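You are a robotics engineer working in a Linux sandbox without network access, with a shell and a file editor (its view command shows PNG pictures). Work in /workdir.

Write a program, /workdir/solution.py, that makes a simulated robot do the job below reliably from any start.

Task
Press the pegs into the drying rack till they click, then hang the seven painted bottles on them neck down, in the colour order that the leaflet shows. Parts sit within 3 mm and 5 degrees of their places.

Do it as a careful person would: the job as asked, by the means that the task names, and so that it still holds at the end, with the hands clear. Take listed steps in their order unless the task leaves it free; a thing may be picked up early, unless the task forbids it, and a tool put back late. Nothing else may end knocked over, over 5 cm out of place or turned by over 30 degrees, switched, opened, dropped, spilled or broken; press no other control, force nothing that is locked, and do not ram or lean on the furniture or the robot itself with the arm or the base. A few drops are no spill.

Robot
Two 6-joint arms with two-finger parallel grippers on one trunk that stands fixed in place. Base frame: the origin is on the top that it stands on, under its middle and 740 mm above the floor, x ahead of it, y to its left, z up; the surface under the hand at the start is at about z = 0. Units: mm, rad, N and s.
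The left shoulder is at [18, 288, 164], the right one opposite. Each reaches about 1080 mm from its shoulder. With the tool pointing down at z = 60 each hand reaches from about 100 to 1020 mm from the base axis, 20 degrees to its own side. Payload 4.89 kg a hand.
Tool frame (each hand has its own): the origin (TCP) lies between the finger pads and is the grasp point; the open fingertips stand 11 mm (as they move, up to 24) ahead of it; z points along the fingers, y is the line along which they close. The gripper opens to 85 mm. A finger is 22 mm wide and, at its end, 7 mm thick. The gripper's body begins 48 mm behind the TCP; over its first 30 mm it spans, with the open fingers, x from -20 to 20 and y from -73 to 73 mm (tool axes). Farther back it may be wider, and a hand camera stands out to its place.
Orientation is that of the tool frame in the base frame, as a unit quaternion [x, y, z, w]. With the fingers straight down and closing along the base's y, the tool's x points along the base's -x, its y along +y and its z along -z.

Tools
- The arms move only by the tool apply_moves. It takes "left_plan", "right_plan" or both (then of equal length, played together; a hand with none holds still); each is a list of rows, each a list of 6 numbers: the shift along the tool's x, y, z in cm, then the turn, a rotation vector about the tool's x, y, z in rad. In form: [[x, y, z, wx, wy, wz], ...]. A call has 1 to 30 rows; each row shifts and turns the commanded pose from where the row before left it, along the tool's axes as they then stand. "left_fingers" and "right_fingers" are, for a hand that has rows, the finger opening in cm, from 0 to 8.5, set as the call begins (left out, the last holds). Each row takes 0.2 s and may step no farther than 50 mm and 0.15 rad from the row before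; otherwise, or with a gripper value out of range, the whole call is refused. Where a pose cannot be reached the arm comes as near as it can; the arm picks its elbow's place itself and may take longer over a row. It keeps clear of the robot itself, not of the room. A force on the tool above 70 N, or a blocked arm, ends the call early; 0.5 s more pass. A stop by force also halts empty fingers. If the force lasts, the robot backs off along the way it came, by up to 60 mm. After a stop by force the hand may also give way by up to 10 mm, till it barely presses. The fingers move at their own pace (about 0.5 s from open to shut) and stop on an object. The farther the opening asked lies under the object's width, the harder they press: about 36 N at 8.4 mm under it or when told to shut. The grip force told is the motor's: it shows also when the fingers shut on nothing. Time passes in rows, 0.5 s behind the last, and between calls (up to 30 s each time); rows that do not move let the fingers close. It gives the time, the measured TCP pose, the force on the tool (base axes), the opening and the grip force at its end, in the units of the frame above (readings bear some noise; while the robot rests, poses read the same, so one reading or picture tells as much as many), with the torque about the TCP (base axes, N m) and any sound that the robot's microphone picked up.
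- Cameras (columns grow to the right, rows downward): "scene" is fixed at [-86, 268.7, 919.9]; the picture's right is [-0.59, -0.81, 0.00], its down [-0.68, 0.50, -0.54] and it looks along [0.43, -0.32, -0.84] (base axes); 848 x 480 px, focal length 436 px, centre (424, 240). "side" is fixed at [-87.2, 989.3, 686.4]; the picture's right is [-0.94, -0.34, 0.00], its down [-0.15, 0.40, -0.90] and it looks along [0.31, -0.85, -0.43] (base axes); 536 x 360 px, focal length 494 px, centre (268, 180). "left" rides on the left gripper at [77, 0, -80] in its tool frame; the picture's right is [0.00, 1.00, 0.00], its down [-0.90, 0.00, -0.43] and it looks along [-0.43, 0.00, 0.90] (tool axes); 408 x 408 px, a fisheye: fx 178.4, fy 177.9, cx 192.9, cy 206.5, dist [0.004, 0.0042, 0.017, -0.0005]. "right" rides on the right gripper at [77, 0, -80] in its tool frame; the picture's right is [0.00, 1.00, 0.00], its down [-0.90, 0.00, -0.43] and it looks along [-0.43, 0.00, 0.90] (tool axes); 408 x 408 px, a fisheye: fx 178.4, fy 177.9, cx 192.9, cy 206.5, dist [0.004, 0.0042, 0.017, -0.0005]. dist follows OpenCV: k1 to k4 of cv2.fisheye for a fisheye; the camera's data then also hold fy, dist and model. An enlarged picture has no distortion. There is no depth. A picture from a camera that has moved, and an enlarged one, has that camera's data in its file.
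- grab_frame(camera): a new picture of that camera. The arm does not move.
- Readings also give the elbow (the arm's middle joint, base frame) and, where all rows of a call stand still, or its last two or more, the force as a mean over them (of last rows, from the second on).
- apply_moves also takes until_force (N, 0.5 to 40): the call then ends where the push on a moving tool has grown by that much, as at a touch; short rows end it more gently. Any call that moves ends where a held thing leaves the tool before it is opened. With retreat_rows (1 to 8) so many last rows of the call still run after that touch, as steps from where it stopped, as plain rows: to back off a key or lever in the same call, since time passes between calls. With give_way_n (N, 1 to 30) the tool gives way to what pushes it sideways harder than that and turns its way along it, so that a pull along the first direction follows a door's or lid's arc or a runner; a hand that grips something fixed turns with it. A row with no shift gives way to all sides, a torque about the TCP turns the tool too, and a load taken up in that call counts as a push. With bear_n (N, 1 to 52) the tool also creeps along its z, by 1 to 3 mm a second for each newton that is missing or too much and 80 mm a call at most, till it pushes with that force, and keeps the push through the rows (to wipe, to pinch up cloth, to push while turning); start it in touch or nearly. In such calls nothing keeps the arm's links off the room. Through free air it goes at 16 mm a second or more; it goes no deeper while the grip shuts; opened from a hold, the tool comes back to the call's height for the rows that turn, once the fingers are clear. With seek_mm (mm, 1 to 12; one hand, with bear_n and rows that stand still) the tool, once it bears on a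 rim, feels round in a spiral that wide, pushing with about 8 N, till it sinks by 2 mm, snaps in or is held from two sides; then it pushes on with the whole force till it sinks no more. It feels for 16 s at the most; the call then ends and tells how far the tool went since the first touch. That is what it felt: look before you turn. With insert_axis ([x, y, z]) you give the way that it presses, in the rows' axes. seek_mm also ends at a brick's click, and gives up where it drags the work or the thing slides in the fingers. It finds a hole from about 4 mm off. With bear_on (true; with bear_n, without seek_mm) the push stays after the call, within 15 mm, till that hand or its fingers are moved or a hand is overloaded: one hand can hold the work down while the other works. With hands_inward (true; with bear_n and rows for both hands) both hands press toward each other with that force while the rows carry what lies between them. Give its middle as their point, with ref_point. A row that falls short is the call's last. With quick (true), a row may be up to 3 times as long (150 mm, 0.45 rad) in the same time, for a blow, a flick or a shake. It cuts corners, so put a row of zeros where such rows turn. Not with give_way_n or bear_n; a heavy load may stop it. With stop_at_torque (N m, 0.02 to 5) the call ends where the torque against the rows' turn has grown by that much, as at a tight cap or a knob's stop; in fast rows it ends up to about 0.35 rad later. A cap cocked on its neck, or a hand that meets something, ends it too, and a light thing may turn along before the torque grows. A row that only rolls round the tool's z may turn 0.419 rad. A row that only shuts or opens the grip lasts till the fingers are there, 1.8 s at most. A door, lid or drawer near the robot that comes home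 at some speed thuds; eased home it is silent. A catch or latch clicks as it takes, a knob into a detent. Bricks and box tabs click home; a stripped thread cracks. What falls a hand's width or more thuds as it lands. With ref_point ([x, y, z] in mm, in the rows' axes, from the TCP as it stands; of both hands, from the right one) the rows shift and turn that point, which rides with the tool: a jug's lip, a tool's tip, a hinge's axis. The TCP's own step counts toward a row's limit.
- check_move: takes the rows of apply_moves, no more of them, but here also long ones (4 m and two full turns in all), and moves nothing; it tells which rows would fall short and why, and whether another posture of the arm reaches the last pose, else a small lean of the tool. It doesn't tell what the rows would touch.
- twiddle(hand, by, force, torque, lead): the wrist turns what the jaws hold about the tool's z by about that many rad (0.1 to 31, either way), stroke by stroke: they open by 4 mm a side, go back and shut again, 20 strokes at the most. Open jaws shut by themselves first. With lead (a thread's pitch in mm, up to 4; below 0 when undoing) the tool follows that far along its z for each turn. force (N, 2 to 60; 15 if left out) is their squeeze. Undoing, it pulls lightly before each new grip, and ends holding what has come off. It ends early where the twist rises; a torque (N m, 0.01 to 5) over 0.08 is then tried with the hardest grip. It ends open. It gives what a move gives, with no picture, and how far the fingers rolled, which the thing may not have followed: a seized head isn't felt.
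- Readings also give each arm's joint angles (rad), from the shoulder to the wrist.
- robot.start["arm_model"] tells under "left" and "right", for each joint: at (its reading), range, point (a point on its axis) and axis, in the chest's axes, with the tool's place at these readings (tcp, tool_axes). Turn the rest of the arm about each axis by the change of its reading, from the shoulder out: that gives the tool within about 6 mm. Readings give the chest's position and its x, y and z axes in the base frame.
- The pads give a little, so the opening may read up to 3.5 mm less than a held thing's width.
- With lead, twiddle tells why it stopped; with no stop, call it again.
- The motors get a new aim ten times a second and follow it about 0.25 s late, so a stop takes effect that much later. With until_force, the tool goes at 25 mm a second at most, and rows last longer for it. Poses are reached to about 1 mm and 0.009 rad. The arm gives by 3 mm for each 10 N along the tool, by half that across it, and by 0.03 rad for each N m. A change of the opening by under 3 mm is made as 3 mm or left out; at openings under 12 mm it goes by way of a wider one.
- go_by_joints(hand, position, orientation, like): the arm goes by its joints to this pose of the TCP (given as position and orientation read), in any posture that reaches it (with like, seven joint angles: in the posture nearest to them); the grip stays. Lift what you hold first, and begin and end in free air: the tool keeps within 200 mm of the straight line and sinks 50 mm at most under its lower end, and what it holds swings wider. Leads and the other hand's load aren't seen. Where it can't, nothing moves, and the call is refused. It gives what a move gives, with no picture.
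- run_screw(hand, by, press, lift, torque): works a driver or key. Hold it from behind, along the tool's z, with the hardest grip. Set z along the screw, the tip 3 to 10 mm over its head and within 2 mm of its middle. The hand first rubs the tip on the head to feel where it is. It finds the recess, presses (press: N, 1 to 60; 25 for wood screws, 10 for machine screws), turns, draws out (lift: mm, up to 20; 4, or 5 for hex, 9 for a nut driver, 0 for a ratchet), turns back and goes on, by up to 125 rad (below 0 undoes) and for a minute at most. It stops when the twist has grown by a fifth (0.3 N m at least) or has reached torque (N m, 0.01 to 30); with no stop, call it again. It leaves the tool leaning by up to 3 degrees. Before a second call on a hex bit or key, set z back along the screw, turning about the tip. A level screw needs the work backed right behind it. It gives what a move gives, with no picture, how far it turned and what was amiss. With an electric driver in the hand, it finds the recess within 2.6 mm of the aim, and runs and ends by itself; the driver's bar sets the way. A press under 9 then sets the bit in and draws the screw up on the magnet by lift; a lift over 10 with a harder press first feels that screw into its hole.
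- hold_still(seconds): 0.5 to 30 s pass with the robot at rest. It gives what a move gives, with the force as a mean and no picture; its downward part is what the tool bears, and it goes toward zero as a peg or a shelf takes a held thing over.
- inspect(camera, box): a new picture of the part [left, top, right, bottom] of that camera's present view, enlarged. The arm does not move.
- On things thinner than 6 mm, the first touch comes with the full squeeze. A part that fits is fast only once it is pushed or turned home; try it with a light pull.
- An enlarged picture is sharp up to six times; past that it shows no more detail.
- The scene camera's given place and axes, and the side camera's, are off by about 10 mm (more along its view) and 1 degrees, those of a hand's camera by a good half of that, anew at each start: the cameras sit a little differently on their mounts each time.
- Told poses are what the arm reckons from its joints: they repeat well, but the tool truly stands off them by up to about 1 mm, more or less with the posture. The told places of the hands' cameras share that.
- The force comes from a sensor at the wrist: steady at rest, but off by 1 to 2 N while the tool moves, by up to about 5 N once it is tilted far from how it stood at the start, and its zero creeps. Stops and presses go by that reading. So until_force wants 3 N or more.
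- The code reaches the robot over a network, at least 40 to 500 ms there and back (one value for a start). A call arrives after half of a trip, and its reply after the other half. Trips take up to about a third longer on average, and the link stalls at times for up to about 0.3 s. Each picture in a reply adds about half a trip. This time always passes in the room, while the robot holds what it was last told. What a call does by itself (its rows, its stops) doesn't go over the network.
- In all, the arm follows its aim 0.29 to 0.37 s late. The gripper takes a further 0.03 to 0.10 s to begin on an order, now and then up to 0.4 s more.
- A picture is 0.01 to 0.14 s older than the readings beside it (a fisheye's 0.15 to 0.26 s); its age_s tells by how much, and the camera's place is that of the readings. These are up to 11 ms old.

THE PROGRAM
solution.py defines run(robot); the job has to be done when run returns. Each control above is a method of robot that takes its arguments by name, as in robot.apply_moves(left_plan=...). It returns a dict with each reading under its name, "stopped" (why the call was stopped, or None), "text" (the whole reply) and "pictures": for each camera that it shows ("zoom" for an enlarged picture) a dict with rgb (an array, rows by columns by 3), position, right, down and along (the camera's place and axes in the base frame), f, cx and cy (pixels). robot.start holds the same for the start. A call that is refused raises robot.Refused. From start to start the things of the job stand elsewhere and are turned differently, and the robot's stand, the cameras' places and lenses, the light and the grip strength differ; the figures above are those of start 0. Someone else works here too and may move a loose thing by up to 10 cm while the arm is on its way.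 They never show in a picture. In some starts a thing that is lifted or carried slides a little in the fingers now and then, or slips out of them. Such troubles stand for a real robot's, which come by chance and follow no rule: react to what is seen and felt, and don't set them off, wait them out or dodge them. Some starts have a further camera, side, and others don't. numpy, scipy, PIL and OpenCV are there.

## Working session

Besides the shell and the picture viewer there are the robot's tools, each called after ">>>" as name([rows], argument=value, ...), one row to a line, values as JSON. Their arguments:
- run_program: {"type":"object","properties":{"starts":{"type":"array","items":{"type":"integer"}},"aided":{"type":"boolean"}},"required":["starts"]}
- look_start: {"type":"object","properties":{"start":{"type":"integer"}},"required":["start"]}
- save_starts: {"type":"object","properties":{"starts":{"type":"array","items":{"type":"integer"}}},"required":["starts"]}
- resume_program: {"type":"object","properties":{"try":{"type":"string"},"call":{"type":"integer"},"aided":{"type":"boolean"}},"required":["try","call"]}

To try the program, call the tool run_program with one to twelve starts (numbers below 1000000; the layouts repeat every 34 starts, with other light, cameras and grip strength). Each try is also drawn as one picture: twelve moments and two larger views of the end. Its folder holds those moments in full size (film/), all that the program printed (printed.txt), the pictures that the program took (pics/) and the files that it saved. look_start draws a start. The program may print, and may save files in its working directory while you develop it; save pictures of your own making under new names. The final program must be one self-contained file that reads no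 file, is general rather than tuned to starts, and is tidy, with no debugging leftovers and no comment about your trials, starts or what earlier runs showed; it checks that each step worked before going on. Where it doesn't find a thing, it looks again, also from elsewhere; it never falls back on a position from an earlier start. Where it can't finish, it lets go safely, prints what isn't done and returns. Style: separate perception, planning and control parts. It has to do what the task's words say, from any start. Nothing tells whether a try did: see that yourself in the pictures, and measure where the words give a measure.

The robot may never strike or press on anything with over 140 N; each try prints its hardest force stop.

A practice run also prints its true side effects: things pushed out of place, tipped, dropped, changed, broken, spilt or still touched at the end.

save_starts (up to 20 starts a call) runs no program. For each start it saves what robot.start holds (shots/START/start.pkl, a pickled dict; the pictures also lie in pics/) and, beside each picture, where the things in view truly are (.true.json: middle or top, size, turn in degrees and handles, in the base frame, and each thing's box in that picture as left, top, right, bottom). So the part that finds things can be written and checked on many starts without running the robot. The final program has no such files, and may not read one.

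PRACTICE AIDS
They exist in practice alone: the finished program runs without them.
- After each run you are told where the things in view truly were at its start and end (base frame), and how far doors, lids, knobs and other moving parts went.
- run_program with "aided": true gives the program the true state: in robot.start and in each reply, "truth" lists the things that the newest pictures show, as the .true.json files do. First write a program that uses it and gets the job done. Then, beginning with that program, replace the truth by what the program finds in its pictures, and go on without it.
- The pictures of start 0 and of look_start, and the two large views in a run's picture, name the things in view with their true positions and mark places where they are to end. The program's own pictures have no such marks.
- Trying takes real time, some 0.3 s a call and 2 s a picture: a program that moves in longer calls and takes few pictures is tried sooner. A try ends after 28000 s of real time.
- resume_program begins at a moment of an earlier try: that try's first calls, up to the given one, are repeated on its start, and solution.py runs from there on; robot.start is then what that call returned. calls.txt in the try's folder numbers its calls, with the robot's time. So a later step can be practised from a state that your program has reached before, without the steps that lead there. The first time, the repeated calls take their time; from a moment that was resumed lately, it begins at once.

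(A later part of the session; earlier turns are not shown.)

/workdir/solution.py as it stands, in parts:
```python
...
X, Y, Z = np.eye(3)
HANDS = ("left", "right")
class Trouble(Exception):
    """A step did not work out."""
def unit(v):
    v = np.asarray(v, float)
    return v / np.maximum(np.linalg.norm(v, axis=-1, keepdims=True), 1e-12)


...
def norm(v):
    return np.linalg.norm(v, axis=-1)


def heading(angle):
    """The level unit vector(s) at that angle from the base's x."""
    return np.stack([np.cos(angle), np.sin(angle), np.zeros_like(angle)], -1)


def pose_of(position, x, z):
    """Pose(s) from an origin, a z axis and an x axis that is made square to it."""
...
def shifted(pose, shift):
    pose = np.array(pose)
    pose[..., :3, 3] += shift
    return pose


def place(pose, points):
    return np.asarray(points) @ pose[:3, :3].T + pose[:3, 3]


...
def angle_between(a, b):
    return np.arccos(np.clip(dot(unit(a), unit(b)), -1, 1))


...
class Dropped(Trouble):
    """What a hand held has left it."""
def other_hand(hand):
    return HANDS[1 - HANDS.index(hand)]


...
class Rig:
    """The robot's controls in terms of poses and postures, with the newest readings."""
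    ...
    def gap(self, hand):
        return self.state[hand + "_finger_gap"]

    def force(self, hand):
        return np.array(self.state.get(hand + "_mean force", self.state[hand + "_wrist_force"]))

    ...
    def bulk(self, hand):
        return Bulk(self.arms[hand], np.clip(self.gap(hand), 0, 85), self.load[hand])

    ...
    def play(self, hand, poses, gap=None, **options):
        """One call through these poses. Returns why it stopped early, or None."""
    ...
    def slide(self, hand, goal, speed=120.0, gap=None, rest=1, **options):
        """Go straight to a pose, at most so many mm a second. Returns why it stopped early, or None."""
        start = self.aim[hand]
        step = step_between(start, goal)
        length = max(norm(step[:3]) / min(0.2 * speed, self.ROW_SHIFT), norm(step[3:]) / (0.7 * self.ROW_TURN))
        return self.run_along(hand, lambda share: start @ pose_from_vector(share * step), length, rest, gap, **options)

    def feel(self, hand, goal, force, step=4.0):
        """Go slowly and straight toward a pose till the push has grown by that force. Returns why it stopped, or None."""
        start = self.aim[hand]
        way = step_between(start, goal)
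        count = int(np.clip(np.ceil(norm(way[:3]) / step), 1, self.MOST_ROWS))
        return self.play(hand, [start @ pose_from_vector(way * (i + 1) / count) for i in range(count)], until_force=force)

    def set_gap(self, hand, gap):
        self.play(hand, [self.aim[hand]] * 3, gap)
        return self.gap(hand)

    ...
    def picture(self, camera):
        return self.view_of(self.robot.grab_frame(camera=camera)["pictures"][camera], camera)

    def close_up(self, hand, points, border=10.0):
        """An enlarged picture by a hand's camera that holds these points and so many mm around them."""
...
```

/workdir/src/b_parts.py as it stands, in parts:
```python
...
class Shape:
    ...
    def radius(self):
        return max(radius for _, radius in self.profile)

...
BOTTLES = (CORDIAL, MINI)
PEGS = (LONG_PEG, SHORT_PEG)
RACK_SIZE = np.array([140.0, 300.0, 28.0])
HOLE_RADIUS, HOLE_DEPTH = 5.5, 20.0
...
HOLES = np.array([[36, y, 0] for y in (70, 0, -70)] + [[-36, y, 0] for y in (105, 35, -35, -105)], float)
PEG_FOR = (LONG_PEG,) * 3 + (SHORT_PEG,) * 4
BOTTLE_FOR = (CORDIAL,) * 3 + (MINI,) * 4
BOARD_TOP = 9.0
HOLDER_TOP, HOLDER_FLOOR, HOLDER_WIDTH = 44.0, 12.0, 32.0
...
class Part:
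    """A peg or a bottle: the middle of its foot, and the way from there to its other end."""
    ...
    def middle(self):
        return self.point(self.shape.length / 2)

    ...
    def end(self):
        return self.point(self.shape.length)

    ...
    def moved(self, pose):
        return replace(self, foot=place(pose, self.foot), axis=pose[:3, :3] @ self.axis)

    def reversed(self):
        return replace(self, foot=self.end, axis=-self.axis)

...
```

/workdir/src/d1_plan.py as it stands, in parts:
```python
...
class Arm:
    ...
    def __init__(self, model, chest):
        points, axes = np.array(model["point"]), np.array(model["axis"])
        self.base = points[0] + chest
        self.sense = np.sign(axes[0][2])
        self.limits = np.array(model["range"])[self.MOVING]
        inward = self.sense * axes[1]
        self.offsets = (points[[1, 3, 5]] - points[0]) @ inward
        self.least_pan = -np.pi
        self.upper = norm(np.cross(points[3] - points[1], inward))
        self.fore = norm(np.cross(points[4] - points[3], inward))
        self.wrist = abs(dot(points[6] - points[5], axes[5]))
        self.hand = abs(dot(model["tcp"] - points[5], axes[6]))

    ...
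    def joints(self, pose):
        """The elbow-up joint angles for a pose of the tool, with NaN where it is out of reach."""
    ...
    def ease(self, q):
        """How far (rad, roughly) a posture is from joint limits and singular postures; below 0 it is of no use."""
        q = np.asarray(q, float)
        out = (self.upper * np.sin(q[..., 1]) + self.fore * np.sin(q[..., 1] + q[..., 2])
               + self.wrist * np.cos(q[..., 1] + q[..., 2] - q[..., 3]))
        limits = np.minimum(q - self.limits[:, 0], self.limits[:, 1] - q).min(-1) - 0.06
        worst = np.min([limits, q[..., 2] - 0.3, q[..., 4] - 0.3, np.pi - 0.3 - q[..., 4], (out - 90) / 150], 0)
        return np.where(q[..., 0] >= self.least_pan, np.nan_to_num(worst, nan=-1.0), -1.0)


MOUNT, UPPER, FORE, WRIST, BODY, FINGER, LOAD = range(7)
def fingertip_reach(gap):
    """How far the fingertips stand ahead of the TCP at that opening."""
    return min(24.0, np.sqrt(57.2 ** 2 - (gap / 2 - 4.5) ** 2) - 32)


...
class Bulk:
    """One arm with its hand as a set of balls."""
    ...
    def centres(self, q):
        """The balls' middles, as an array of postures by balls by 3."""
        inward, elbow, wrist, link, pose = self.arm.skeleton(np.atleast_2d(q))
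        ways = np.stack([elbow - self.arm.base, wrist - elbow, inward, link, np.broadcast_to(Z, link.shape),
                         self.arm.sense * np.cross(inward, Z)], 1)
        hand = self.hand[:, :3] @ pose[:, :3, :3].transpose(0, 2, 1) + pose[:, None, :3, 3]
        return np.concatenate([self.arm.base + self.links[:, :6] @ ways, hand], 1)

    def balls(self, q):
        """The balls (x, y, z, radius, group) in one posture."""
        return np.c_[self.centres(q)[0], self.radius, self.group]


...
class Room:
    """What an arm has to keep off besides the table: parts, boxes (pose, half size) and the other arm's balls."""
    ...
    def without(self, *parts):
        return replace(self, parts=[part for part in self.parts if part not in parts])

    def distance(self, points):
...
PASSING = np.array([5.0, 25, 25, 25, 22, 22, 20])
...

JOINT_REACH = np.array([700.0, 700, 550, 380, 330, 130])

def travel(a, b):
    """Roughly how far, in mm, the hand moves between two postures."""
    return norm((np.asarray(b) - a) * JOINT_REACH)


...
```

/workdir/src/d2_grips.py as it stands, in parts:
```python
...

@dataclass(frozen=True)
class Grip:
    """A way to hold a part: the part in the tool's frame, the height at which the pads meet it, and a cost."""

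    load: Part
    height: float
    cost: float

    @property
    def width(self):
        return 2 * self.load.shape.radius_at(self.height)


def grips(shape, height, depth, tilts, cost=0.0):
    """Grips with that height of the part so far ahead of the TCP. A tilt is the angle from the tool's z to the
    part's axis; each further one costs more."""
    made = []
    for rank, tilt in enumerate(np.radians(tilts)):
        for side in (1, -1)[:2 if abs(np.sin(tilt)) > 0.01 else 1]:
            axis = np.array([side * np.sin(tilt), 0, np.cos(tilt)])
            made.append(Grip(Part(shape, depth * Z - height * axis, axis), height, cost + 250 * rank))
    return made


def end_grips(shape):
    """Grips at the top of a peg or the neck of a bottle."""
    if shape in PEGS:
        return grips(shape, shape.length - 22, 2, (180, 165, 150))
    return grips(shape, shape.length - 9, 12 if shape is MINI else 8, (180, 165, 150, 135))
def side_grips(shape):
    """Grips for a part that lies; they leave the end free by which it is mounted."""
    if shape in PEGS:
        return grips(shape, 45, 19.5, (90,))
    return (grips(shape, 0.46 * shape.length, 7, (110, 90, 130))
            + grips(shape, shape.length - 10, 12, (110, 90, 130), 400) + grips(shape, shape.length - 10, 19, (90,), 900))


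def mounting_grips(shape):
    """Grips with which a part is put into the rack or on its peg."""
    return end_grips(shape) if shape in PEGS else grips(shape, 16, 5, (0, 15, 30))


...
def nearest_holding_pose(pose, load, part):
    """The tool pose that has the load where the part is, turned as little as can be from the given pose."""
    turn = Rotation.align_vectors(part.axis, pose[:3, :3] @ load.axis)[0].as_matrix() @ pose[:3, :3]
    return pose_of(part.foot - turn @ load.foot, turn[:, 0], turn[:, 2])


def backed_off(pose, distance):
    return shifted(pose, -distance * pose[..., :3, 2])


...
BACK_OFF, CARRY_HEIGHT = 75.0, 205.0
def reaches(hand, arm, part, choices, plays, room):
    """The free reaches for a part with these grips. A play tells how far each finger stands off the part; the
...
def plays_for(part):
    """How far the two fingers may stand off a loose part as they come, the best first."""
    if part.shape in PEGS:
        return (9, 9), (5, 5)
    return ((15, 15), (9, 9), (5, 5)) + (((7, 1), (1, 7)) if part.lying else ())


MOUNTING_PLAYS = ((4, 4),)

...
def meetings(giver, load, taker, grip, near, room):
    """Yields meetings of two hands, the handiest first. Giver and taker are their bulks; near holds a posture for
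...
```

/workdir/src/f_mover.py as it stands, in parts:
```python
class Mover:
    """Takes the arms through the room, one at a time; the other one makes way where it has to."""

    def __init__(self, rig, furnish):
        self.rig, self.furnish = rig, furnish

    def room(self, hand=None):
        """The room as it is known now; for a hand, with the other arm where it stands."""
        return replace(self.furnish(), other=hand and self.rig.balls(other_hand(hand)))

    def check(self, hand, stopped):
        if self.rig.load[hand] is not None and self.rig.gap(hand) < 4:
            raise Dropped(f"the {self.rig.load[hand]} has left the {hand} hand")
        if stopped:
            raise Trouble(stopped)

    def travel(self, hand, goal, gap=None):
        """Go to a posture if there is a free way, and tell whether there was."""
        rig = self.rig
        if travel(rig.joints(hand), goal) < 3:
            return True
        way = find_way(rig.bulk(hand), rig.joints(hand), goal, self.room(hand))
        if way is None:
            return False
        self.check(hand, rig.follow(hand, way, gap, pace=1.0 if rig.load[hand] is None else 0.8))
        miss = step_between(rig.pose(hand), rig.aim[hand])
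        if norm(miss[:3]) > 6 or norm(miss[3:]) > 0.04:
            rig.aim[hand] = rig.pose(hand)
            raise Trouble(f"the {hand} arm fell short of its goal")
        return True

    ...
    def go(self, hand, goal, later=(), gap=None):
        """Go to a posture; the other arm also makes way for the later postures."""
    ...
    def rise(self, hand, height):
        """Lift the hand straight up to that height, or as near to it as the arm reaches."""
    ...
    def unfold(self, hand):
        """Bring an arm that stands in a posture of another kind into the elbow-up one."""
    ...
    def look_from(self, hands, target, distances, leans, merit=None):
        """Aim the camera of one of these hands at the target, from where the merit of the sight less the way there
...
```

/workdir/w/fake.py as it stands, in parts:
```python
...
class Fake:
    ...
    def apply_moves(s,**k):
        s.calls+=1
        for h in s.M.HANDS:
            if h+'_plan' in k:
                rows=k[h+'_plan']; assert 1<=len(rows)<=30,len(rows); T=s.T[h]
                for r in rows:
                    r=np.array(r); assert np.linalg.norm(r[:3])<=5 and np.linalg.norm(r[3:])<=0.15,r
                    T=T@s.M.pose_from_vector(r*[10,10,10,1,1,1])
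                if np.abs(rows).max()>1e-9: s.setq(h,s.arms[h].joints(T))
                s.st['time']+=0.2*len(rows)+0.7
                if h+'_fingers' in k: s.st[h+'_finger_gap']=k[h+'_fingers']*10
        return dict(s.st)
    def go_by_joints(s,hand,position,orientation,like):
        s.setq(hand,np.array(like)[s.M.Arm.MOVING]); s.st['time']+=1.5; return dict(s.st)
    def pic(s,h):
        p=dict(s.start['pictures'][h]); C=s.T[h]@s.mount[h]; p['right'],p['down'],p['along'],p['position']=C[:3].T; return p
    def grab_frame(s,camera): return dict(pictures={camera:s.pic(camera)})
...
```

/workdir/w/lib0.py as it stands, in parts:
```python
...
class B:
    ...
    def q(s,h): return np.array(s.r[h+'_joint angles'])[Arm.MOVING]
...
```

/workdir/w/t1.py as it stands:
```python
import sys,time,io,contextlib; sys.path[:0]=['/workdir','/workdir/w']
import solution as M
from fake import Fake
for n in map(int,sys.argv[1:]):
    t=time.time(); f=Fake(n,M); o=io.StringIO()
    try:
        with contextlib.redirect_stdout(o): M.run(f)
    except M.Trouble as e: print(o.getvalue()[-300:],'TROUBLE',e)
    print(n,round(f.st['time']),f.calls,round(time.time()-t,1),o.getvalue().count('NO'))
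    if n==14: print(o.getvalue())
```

```bash
cd /workdir; python3 - <<'E'
p='src/d2_grips.py'; s=open(p).read()
s=s.replace("grips(shape, 0.46 * shape.length, 7, (110, 90, 130))","grips(shape, 0.46 * shape.length, 7, (110, 90, 130, 78))")
open(p,'w').write(s)
p='src/d1_plan.py'; s=open(p).read()
s=s.replace("self.least_pan = -np.pi","self.pans = tuple(self.limits[0])")
s=s.replace("        return np.where(q[..., 0] >= self.least_pan, np.nan_to_num(worst, nan=-1.0), -1.0)","        return np.where((q[..., 0] >= self.pans[0]) & (q[..., 0] <= self.pans[1]), np.nan_to_num(worst, nan=-1.0), -1.0)")
s=s.replace('''JOINT_REACH =''','''def free_pans(bulk, q, parts):
    """How far an arm may pan each way from this posture before its low shoulder comes too near to a part."""
    shoulder, ends = np.flatnonzero(bulk.group == MOUNT)[Bulk.FOOT:], []
    for limit in bulk.arm.limits[0]:
        postures = np.tile(q, (150, 1))
        postures[:, 0] = np.linspace(q[0], limit, 150)
        gaps = (Room(parts, []).distance(bulk.centres(postures)[:, shoulder]) - bulk.radius[shoulder]).min(1)
        blocked = np.r_[gaps[1:] < min(PASSING[MOUNT], gaps[0] - 0.2), True]
        ends.append(postures[np.argmax(blocked), 0] + 0.005 * np.sign(limit))
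    return tuple(ends)


JOINT_REACH =''')
open(p,'w').write(s)
p='src/b_parts.py'; s=open(p).read()
s=s.replace("BOARD_TOP = 9.0","BASE_THICKNESS = 4.0\nBOARD_TOP = 9.0")
s+='''

@dataclass
class Bench:
    """What is known of the table: the rack's top, the colour for each of its places, what is fixed as boxes (pose,
    half size), the loose parts, and by place the pegs and bottles that are in the rack."""

    rack: np.ndarray = None
    order: list = None
    boxes: dict = field(default_factory=dict)
    loose: list = field(default_factory=list)
    pegs: dict = field(default_factory=dict)
    bottles: dict = field(default_factory=dict)

    @property
    def parts(self):
        return [*self.loose, *self.pegs.values(), *self.bottles.values()]

    def hole(self, index):
        return place(self.rack, HOLES[index])

    def seated_peg(self, index):
        return Part(PEG_FOR[index], self.hole(index) - HOLE_DEPTH * Z, Z)

    def hung_bottle(self, index):
        peg = self.pegs.get(index) or self.seated_peg(index)
        return Part(BOTTLE_FOR[index], peg.end + BASE_THICKNESS * peg.axis, -peg.axis, self.order[index])
'''
open(p,'w').write(s)
p='src/f_mover.py'; s=open(p).read()
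s=s.replace('''    def __init__(self, rig, furnish):
        self.rig, self.furnish = rig, furnish

    def room(self, hand=None):
        """The room as it is known now; for a hand, with the other arm where it stands."""
        return replace(self.furnish(), other=hand and self.rig.balls(other_hand(hand)))
''','''    def __init__(self, rig, bench):
        self.rig, self.bench = rig, bench

    def room(self, hand=None):
        """The room as it is known now; for a hand, with the other arm where it stands."""
        return Room(self.bench.parts, list(self.bench.boxes.values()), hand and self.rig.balls(other_hand(hand)))

    def limit_pans(self):
        """Keep the shoulders off the parts that stand near them."""
        for hand, arm in self.rig.arms.items():
            arm.pans = free_pans(self.rig.bulk(hand), self.rig.joints(hand), self.bench.parts)
''')
s=s.replace('''        if self.rig.load[hand] is not None and self.rig.gap(hand) < 4:
            raise Dropped(f"the {self.rig.load[hand]} has left the {hand} hand")
''','''        for holder, load in self.rig.load.items():
            if load is not None and self.rig.gap(holder) < 4:
                self.rig.load[holder] = None
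                raise Dropped(f"the {load} has left the {holder} hand")
''').replace("def check(self, hand, stopped):","def check(self, stopped=None):").replace("self.check(hand, ","self.check(")
open(p,'w').write(s)
E
cat > src/h_handler.py <<'E'


class Moved(Trouble):
    """A part is not where it was seen before."""


class Handler:
    """The steps of the work, each with a check that it has worked."""

    TOUCH, PRESS = 6.0, 50.0

    def __init__(self, rig, mover, scout, bench):
        self.rig, self.mover, self.scout, self.bench = rig, mover, scout, bench

    def close_on(self, hand, pose, part, width):
        """Feel forward to the pose, shut the fingers and make sure that they hold the part."""
        rig, start = self.rig, self.rig.aim[hand]
        stopped = rig.feel(hand, pose, self.TOUCH)
        opening, short = rig.gap(hand), norm(rig.pose(hand)[:3, 3] - pose[:3, 3])
        if not stopped or short < 4:
            if -5 < rig.set_gap(hand, 0) - width < 5:
                return
            stopped = f"the fingers shut to {rig.gap(hand):.0f} mm"
            rig.set_gap(hand, opening)
        rig.slide(hand, start, rest=0)
        raise Moved(f"the {hand} hand missed the {part}: {stopped}")

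    def let_go(self, hand, play):
        """Open the fingers by that much each and back the hand off."""
        rig = self.rig
        rig.load[hand] = None
        rig.set_gap(hand, rig.gap(hand) + 2 * play + 1)
        self.mover.check(rig.slide(hand, backed_off(rig.aim[hand], BACK_OFF), rest=0))

    def take(self, part, reach):
        """Look at a loose part once more from just above it, grip it and lift it."""
        rig, hand, load = self.rig, reach.hand, reach.grip.load
        self.mover.go(hand, reach.clear, [reach.raised], reach.opening)
        seen = self.scout.confirm(hand, part)
        planned = load.moved(reach.pose)
        pose = nearest_holding_pose(reach.pose, part.moved(np.linalg.inv(reach.pose)), seen)
        self.mover.check(rig.slide(hand, backed_off(pose, BACK_OFF - 15), gap=reach.opening, rest=0))
        self.close_on(hand, pose, part, reach.grip.width)
        self.bench.loose.remove(part)
        rig.load[hand] = replace(load, colour=part.colour)
        self.mover.check(rig.slide(hand, shifted(rig.aim[hand], reach.lift), 150))
        self.scout.measure_load(hand)

    def pass_on(self, giver, grip, bound_for):
        """Give the load to the other hand, which takes it with that grip and is then bound for that posture."""
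        rig, mover, taker = self.rig, self.mover, other_hand(giver)
        opening = grip.width + 2 * PASSING_PLAY
        found = meetings(rig.bulk(giver), rig.load[giver], Bulk(rig.arms[taker], opening), grip,
                         (rig.joints(giver), bound_for), mover.room())
        for meeting in itertools.islice(found, 4):
            mover.go(giver, meeting.giving)
            if mover.travel(taker, meeting.clear, opening):
                break
        else:
            raise Trouble("the hands find no place to meet")
        self.scout.measure_load(giver, helper=taker)
        part = rig.load[giver].moved(rig.pose(giver))
        pose = nearest_holding_pose(rig.arms[taker].pose(meeting.taking), grip.load, part)
        mover.check(rig.slide(taker, backed_off(pose, BACK_OFF - 15), gap=opening, rest=0))
        self.close_on(taker, pose, part, grip.width)
        rig.load[taker] = replace(grip.load, colour=part.colour)
        self.let_go(giver, 10)

    def bring_over(self, hand, goal, entry):
        """Carry the load to the rack and hover with its lower end just over the entry point, lined up for the goal."""
        rig, mover = self.rig, self.mover
        grip = Grip(rig.load[hand], 16 if goal.shape in BOTTLES else 50, 0)
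        options = reaches(hand, rig.arms[hand], goal, [grip], MOUNTING_PLAYS, mover.room())
        if not options:
            raise Trouble(f"the {hand} hand has no room to mount the {goal}")
        reach = min(options, key=lambda reach: reach.cost + 0.15 * travel(rig.joints(hand), reach.raised))
        mover.go(hand, reach.raised, [rig.arms[hand].joints(reach.pose)])
        hovering = replace(goal, foot=goal.foot + (entry[2] + 14 - min(goal.foot[2], goal.end[2])) * Z)
        self.scout.measure_load(hand)
        for _ in range(3):
            mover.check(rig.slide(hand, nearest_holding_pose(rig.aim[hand], rig.load[hand], hovering)))
            before = rig.load[hand]
            self.scout.measure_load(hand)
            if max(norm(before.foot - rig.load[hand].foot), norm(before.end - rig.load[hand].end)) < 1.5:
                break
        pose = nearest_holding_pose(rig.aim[hand], rig.load[hand], hovering)
        mover.check(rig.slide(hand, pose, rest=0))
        return shifted(pose, goal.foot - hovering.foot)

    def plant_peg(self, hand, index):
        """Stick the held peg into a hole, deep enough to stand there."""
        rig, goal = self.rig, self.bench.seated_peg(index)
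        for _ in range(3):
            seat = self.bring_over(hand, goal, self.bench.hole(index))
            hover = rig.aim[hand]
            rig.feel(hand, seat, 8, step=2.5)
            self.mover.check()
            short = rig.pose(hand)[2, 3] - seat[2, 3]
            print('peg short',round(short,1),rig.force(hand),rig.state['stopped'])
            if short < HOLE_DEPTH - 6:
                self.bench.pegs[index] = replace(goal, foot=goal.foot + short * Z)
                return self.let_go(hand, 4)
            self.mover.check(rig.slide(hand, hover, rest=0))
        raise Trouble(f"the {goal} does not go into its hole")

    def press_peg(self, hand, index):
        """Press a peg that stands in its hole home with the shut fingertips."""
        rig, goal = self.rig, self.bench.seated_peg(index)
        tips = fingertip_reach(0) * Z
        pose = pose_of(self.bench.pegs[index].end + tips + 8 * Z, rig.aim[hand][:3, 0], -Z)
        self.mover.check(rig.slide(hand, shifted(pose, 20 * Z), gap=0, rest=0))
        rig.feel(hand, shifted(pose, -25 * Z), 5)
        print('touch',(rig.pose(hand)[:3,3]-tips-goal.end).round(1),rig.force(hand))
        rig.play(hand, [rig.aim[hand]] * 8, bear_n=self.PRESS)
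        print('press',(rig.pose(hand)[:3,3]-tips-goal.end).round(1),rig.force(hand),rig.state['text'][-200:])
        self.bench.pegs[index] = goal
        self.mover.check(rig.slide(hand, shifted(pose, 45 * Z), rest=0))

    def hang_bottle(self, hand, index):
        """Lower the held bottle over a peg till the peg bears it, and let go."""
        rig, goal = self.rig, self.bench.hung_bottle(index)
        for _ in range(3):
            seat = self.bring_over(hand, goal, self.bench.pegs[index].end)
            hover = rig.aim[hand]
            rig.feel(hand, shifted(seat, -8 * Z), 4, step=5)
            self.mover.check()
            short = rig.pose(hand)[2, 3] - seat[2, 3]
            print('bottle short',round(short,1),rig.force(hand),rig.state['stopped'])
            if short < 10:
                self.bench.bottles[index] = goal
                return self.let_go(hand, 4)
            self.mover.check(rig.slide(hand, hover, rest=0))
        raise Trouble(f"the {goal} does not go over its peg")
E
cat > src/d3_choice.py <<'E'


@dataclass
class Errand:
    """How a loose part gets to its place in the rack: the reach that takes it and the one that mounts it."""

    index: int
    part: Part
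    pick: Reach
    mount: Reach


def best_per_grip(options, posture):
    """The cheapest reach for each grip, counting the way to it from a posture."""
    best = {}
    for reach in options:
        reach.cost += 0.15 * travel(posture, reach.clear)
        if reach.grip not in best or reach.cost < best[reach.grip].cost:
            best[reach.grip] = reach
    return list(best.values())


def choose_errand(goals, loose, arms, postures, room):
    """The handiest errand that brings a loose part to one of the goals (parts by place), or None."""

    def options(part, choices, plays):
        return [reach for hand in HANDS for reach in best_per_grip(
            reaches(hand, arms[hand], part, choices, plays, room.without(part)), postures[hand])]

    errands, picks = [], {}
    for rank, (index, goal) in enumerate(goals.items()):
        if errands and min(cost for cost, _ in errands) < 300 * rank + 600:
            break
        parts = [part for part in loose if (part.shape, part.colour) == (goal.shape, goal.colour)]
        mounts = options(goal, mounting_grips(goal.shape), MOUNTING_PLAYS) if parts else []
        for part in parts if mounts else []:
            if part not in picks:
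                picks[part] = options(part, (side_grips if part.lying else end_grips)(part.shape), plays_for(part))
            for pick, mount in itertools.product(picks[part], mounts):
                direct = np.allclose(pick.grip.load.foot, mount.grip.load.foot)
                if direct == (pick.hand == mount.hand) and (direct or abs(pick.grip.height - mount.grip.height) > 25):
                    errands.append((300 * rank + pick.cost + mount.cost, Errand(index, part, pick, mount)))
    hopeless = set()
    for _, errand in sorted(errands, key=lambda item: item[0]):
        pick, mount = errand.pick, errand.mount
        if pick.hand == mount.hand:
            return errand
        kind = (pick.hand, *pick.grip.load.foot.round(), *mount.grip.load.foot.round())
        if kind not in hopeless:
            giver = Bulk(arms[pick.hand], pick.grip.width, pick.grip.load)
            taker = Bulk(arms[mount.hand], mount.grip.width + 2 * PASSING_PLAY)
            if next(meetings(giver, pick.grip.load, taker, mount.grip, (pick.raised, mount.raised), room), None):
                return errand
            hopeless.add(kind)
    return None
E
sed -i 's/^MOUNTING_PLAYS = ((4, 4),)/MOUNTING_PLAYS = ((4, 4),)\nPASSING_PLAY = 9.0/' src/d2_grips.py
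cat > w/task_truth.py <<'E'

import pickle
def part_of(t):
    sh={s.name:s for s in BOTTLES+PEGS}.get(t['name'])
    if sh is None: return None
    c=np.array(t['centre'],float); y=np.radians(t['yaw']); ti=np.radians(t['tilt'])
    a=np.array([np.sin(y)*np.sin(ti),-np.cos(y)*np.sin(ti),np.cos(ti)])
    if t['tilt']<3: a=Z.copy()
    if abs(t['tilt']-90)<4: a=unit(a*[1,1,0])
    return Part(sh,c-a*sh.length/2,a)
class Scout:
    def __init__(s,rig,mover,bench): s.rig,s.mover,s.bench=rig,mover,bench; s.log=[]
    def keep(s,tag,v,extra=None):
        s.log.append(dict(tag=tag,camera=v.camera,rgb=v.rgb,told=v.told,focal=v.focal,centre=v.centre,dist=v.dist,balls=v.balls.astype(np.float32),tcp=s.rig.pose(v.camera),extra=extra,time=s.rig.state['time']))
    def truth(s,h): return s.rig.robot.grab_frame(camera=h).get('truth',[])
    def survey(s):
        rig,mv,B=s.rig,s.mover,s.bench; th=list(rig.robot.start['truth'])
        B.boxes={i:b for i,b in enumerate([(pose_of([450,0,0],X,Z),np.array([310,2000,180])),(pose_of([640,0,0],X,Z),np.array([150,2000,270])),(pose_of([1170,0,0],X,Z),np.array([500,2000,2000]))])}
        for h in HANDS: rig.arms[h].pans=(min(rig.joints(h)[0],0)-0.02,3)
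        for h in HANDS: mv.unfold(h)
        for h,y in (('left',350),('left',50),('right',-600),('right',-300)):
            T=np.array([330,y,0.])
            try: mv.look_from([h],T,(480,560),(0,0.3,0.55),lambda p,l:3000*-l[:,2])
            except Trouble as e: print('NOLOOK',h,y); continue
            s.keep('wide',rig.picture(h))
            for dx in (-130,130):
                for dy in (-110,110): s.keep('tile',rig.close_up(h,T+[dx,dy,0],170))
            for t in s.truth(h):
                if not any(t['name']==u['name'] and norm(np.subtract(t['centre'],u['centre']))<15 for u in th): th.append(t)
        s.th=th
        parts=[p for p in map(part_of,th) if p is not None]
        P=np.array([p.middle for p in parts if p.shape in PEGS]); bc=P.mean(0)-[110,0,0]
        for p in parts:
            if p.lying and p.axis@(p.middle-bc)<0: p.foot,p.axis=p.end,-p.axis
        B.loose=parts; B.order=['']*7
        B.rack=rack=pose_of([280 if P[:,0].mean()>430 else 230,round((P[:,1].max()-126+340-15)/50)*50+15,28.],X,Z)
        L=([t for t in th if 'leaflet' in t['name'] and 'drying' in t['name']]+[dict(centre=[rack[0,3]+335,rack[1,3]-90,133],yaw=-90)])[0]
        c=np.array(L['centre']); f=heading(np.radians(L['yaw']+90)); left=np.cross(Z,f)
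        up=np.cos(0.54)*Z+np.sin(0.54)*f; n=np.cross(left,up); foot=c*[1,1,0]-96*f
        d=unit(P[np.argmax(P[:,1])]-P[np.argmin(P[:,1])])*[1,1,0]
        B.boxes=dict(rack=(shifted(rack,-14*Z),RACK_SIZE/2),leaflet=(pose_of(foot+up*155+n*60+left*600,n,up),np.array([60,810,155.])),wall=(pose_of(c+f*600,f,Z),np.array([500,3000,3000.])),holder=(pose_of(P.mean(0)*[1,1,0]+22*Z,d,Z),np.array([150,16,22.])))
        mv.limit_pans()
        for h in HANDS:
            seen=[];seenl=[]
            for k in range(4):
                def merit(p,l):
                    if not seen: return 0*l[:,2]
                    d=np.min([Rotation.from_matrix(q[:3,:3].T@p[:,:3,:3]).magnitude() for q in seen],0)
                    dl=np.min([angle_between(l,q) for q in seenl],0)
                    return 900*np.minimum(d,1.3)+1500*np.minimum(dl,0.6)
                mv.look_from([h],rack[:3,3],(260,340),(0,0.4,0.7),merit)
                seen.append(rig.pose(h)); v=rig.close_up(h,place(rack,HOLES),22); seenl.append(unit(rack[:3,3]-v.eye)); s.keep('cal',v)
    def confirm(s,hand,part):
        rig=s.rig; s.keep('confirm',rig.close_up(hand,[part.foot,part.end],part.shape.radius+15),(part.shape.name,part.foot,part.axis))
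        ps=[p for p in map(part_of,s.truth(hand)) if p is not None and p.shape is part.shape]
        if not ps: return part
        p=min(ps,key=lambda p:norm(p.middle-part.middle))
        if p.axis@part.axis<0: p=p.reversed()
        if norm(p.middle-part.middle)>5:
            print('MOVED',part,part.middle,'->',[q.middle for q in ps]); 
            ps=[q for q in ps if all(norm(q.middle-o.middle)>5 for o in s.bench.parts)]
            if ps: s.bench.loose[s.bench.loose.index(part)]=ps[0]
            raise Moved('moved')
        return p
    def measure_load(s,hand,helper=None):
        rig=s.rig; p=rig.load[hand].moved(rig.pose(hand))
        for h in (hand,helper):
            if h: s.keep('load',rig.close_up(h,[p.foot,p.end],p.shape.radius+15),(p.shape.name,p.foot,p.axis,hand))
        ts=[t for t in s.truth(hand) if t['name']==p.shape.name]
        if ts:
            t=min(ts,key=lambda t:norm(t['centre']-p.middle)); s.log[-1]['truth']=t
            print('  load',hand,round(rig.state['time']),'off',((t['centre']-p.middle)@rig.pose(hand)[:3,:3]).round(1),'tilt',t['tilt'],round(np.degrees(angle_between(p.axis,Z))),'gap',rig.gap(hand),'F',rig.force(hand))
def run(robot):
    rig=Rig(robot); B=Bench(); mv=Mover(rig,B); sc=Scout(rig,mv,B); H=Handler(rig,mv,sc,B)
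    try:
        sc.survey(); print('surveyed',rig.state['time'])
        for attempt in range(20):
            mv.limit_pans()
            if len(B.pegs)<7: groups=[{i:B.seated_peg(i) for i in r if i not in B.pegs} for r in (range(3),range(3,7))]
            else: groups=[{i:B.hung_bottle(i) for i in r if i not in B.bottles} for r in (range(3),range(3,7))]
            if not any(groups): break
            e=None
            for g in groups:
                e=e or choose_errand(g,B.loose,rig.arms,{h:rig.joints(h) for h in HANDS},mv.room())
            if e is None: print('NO ERRAND'); break
            print(round(rig.state['time']),e.index,e.part,e.part.middle.round(),e.pick.hand,round(e.pick.grip.height),e.pick.grip.load.axis.round(1),round(e.pick.opening),'>',e.mount.hand,e.mount.grip.load.axis.round(1))
            try: H.take(e.part,e.pick)
            except Moved as x: print(x); continue
            mv.limit_pans()
            if e.pick.hand!=e.mount.hand: H.pass_on(e.pick.hand,e.mount.grip,e.mount.raised)
            if e.part.shape in PEGS: H.plant_peg(e.mount.hand,e.index); H.press_peg(e.mount.hand,e.index)
            else: H.hang_bottle(e.mount.hand,e.index)
        print('DONE',len(B.pegs),len(B.bottles),rig.state['time'])
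        for h in HANDS: mv.rise(h,380)
        for lean in (0.5,0.9):
            h=mv.look_from(HANDS,B.rack[:3,3]+80*Z,(380,450),(lean,)); sc.keep('end',rig.close_up(h,B.rack[:3,3]+80*Z,190))
    finally:
        pickle.dump(dict(log=sc.log,truth=sc.th),open('log.pkl','wb'))
E
cat > w/mk.sh <<'E'
#!/bin/sh
cd /workdir; cat src/*.py "$@" > solution.py
E
chmod +x w/mk.sh; w/mk.sh w/task_truth.py
python3 - <<'E'
p='/workdir/w/fake.py'; s=open(p).read()
s=s.replace("if h+'_fingers' in k: s.st[h+'_finger_gap']=k[h+'_fingers']*10","""if h+'_fingers' in k:
                    g=k[h+'_fingers']*10
                    if g==0 and len(rows)==3: g=sys._getframe(3).f_locals.get('width',0)
                    s.st[h+'_finger_gap']=g
        s.st['text']='';s.st['stopped']=None
        if 0: pass""")
open(p,'w').write(s)
p='/workdir/w/t1.py'; s=open(p).read()
s=s[:s.index("    print(n,round")]+"    out=o.getvalue(); print(n,round(f.st['time']),f.calls,round(time.time()-t,1),[l for l in out.split('\\n') if l.startswith(('NO','DONE'))],flush=True)\n    if len(sys.argv)==2: print('\\n'.join(l for l in out.split('\\n') if l[:1].isdigit() or l.startswith('surv')))\n"
open(p,'w').write(s)
E
mkdir -p /tmp/x; cd /tmp/x; time python3 /workdir/w/t1.py 12
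```

```text
12 706 266 25.4 ['DONE 7 7 696.7999999999996']
surveyed 49.60000000000001
50 0 long peg [460.  59.  95.] left 143 [ 0.  0. -1.] 28 > left [ 0.  0. -1.]
89 1 long peg [460. -67.  95.] left 143 [ 0.  0. -1.] 28 > left [ 0.  0. -1.]
125 2 long peg [ 460. -109.   95.] right 143 [ 0.  0. -1.] 28 > right [ 0.  0. -1.]
164 3 short peg [460. 101.  80.] right 113 [-0.3  0.  -1. ] 28 > right [-0.3  0.  -1. ]
208 4 short peg [460.  17.  80.] right 113 [ 0.  0. -1.] 28 > right [ 0.  0. -1.]
244 5 short peg [460. -25.  80.] right 113 [ 0.  0. -1.] 28 > right [ 0.  0. -1.]
279 6 short peg [ 460. -151.   80.] right 113 [ 0.  0. -1.] 28 > right [ 0.  0. -1.]
316 0 cordial bottle [386. 105.  74.] right 121 [ 0.  0. -1.] 53 > left [0. 0. 1.]
371 1 cordial bottle [ 339. -163.   74.] right 121 [ 0.  0. -1.] 53 > left [0. 0. 1.]
423 2 cordial bottle [ 451. -288.   24.] right 60 [ 0.9  0.  -0.3] 78 > left [0. 0. 1.]
469 3 mini bottle [240. -93.  59.] right 91 [ 0.  0. -1.] 53 > left [-0.3  0.   1. ]
520 4 mini bottle [219.  88.  59.] left 91 [ 0.  0. -1.] 53 > right [0. 0. 1.]
578 5 mini bottle [ 221. -182.   59.] left 91 [ 0.  0. -1.] 53 > right [0. 0. 1.]
638 6 mini bottle [236.  -8.  59.] left 91 [ 0.  0. -1.] 53 > right [0. 0. 1.]
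real	0m26.166s
user	0m25.104s
sys	0m0.957s
```

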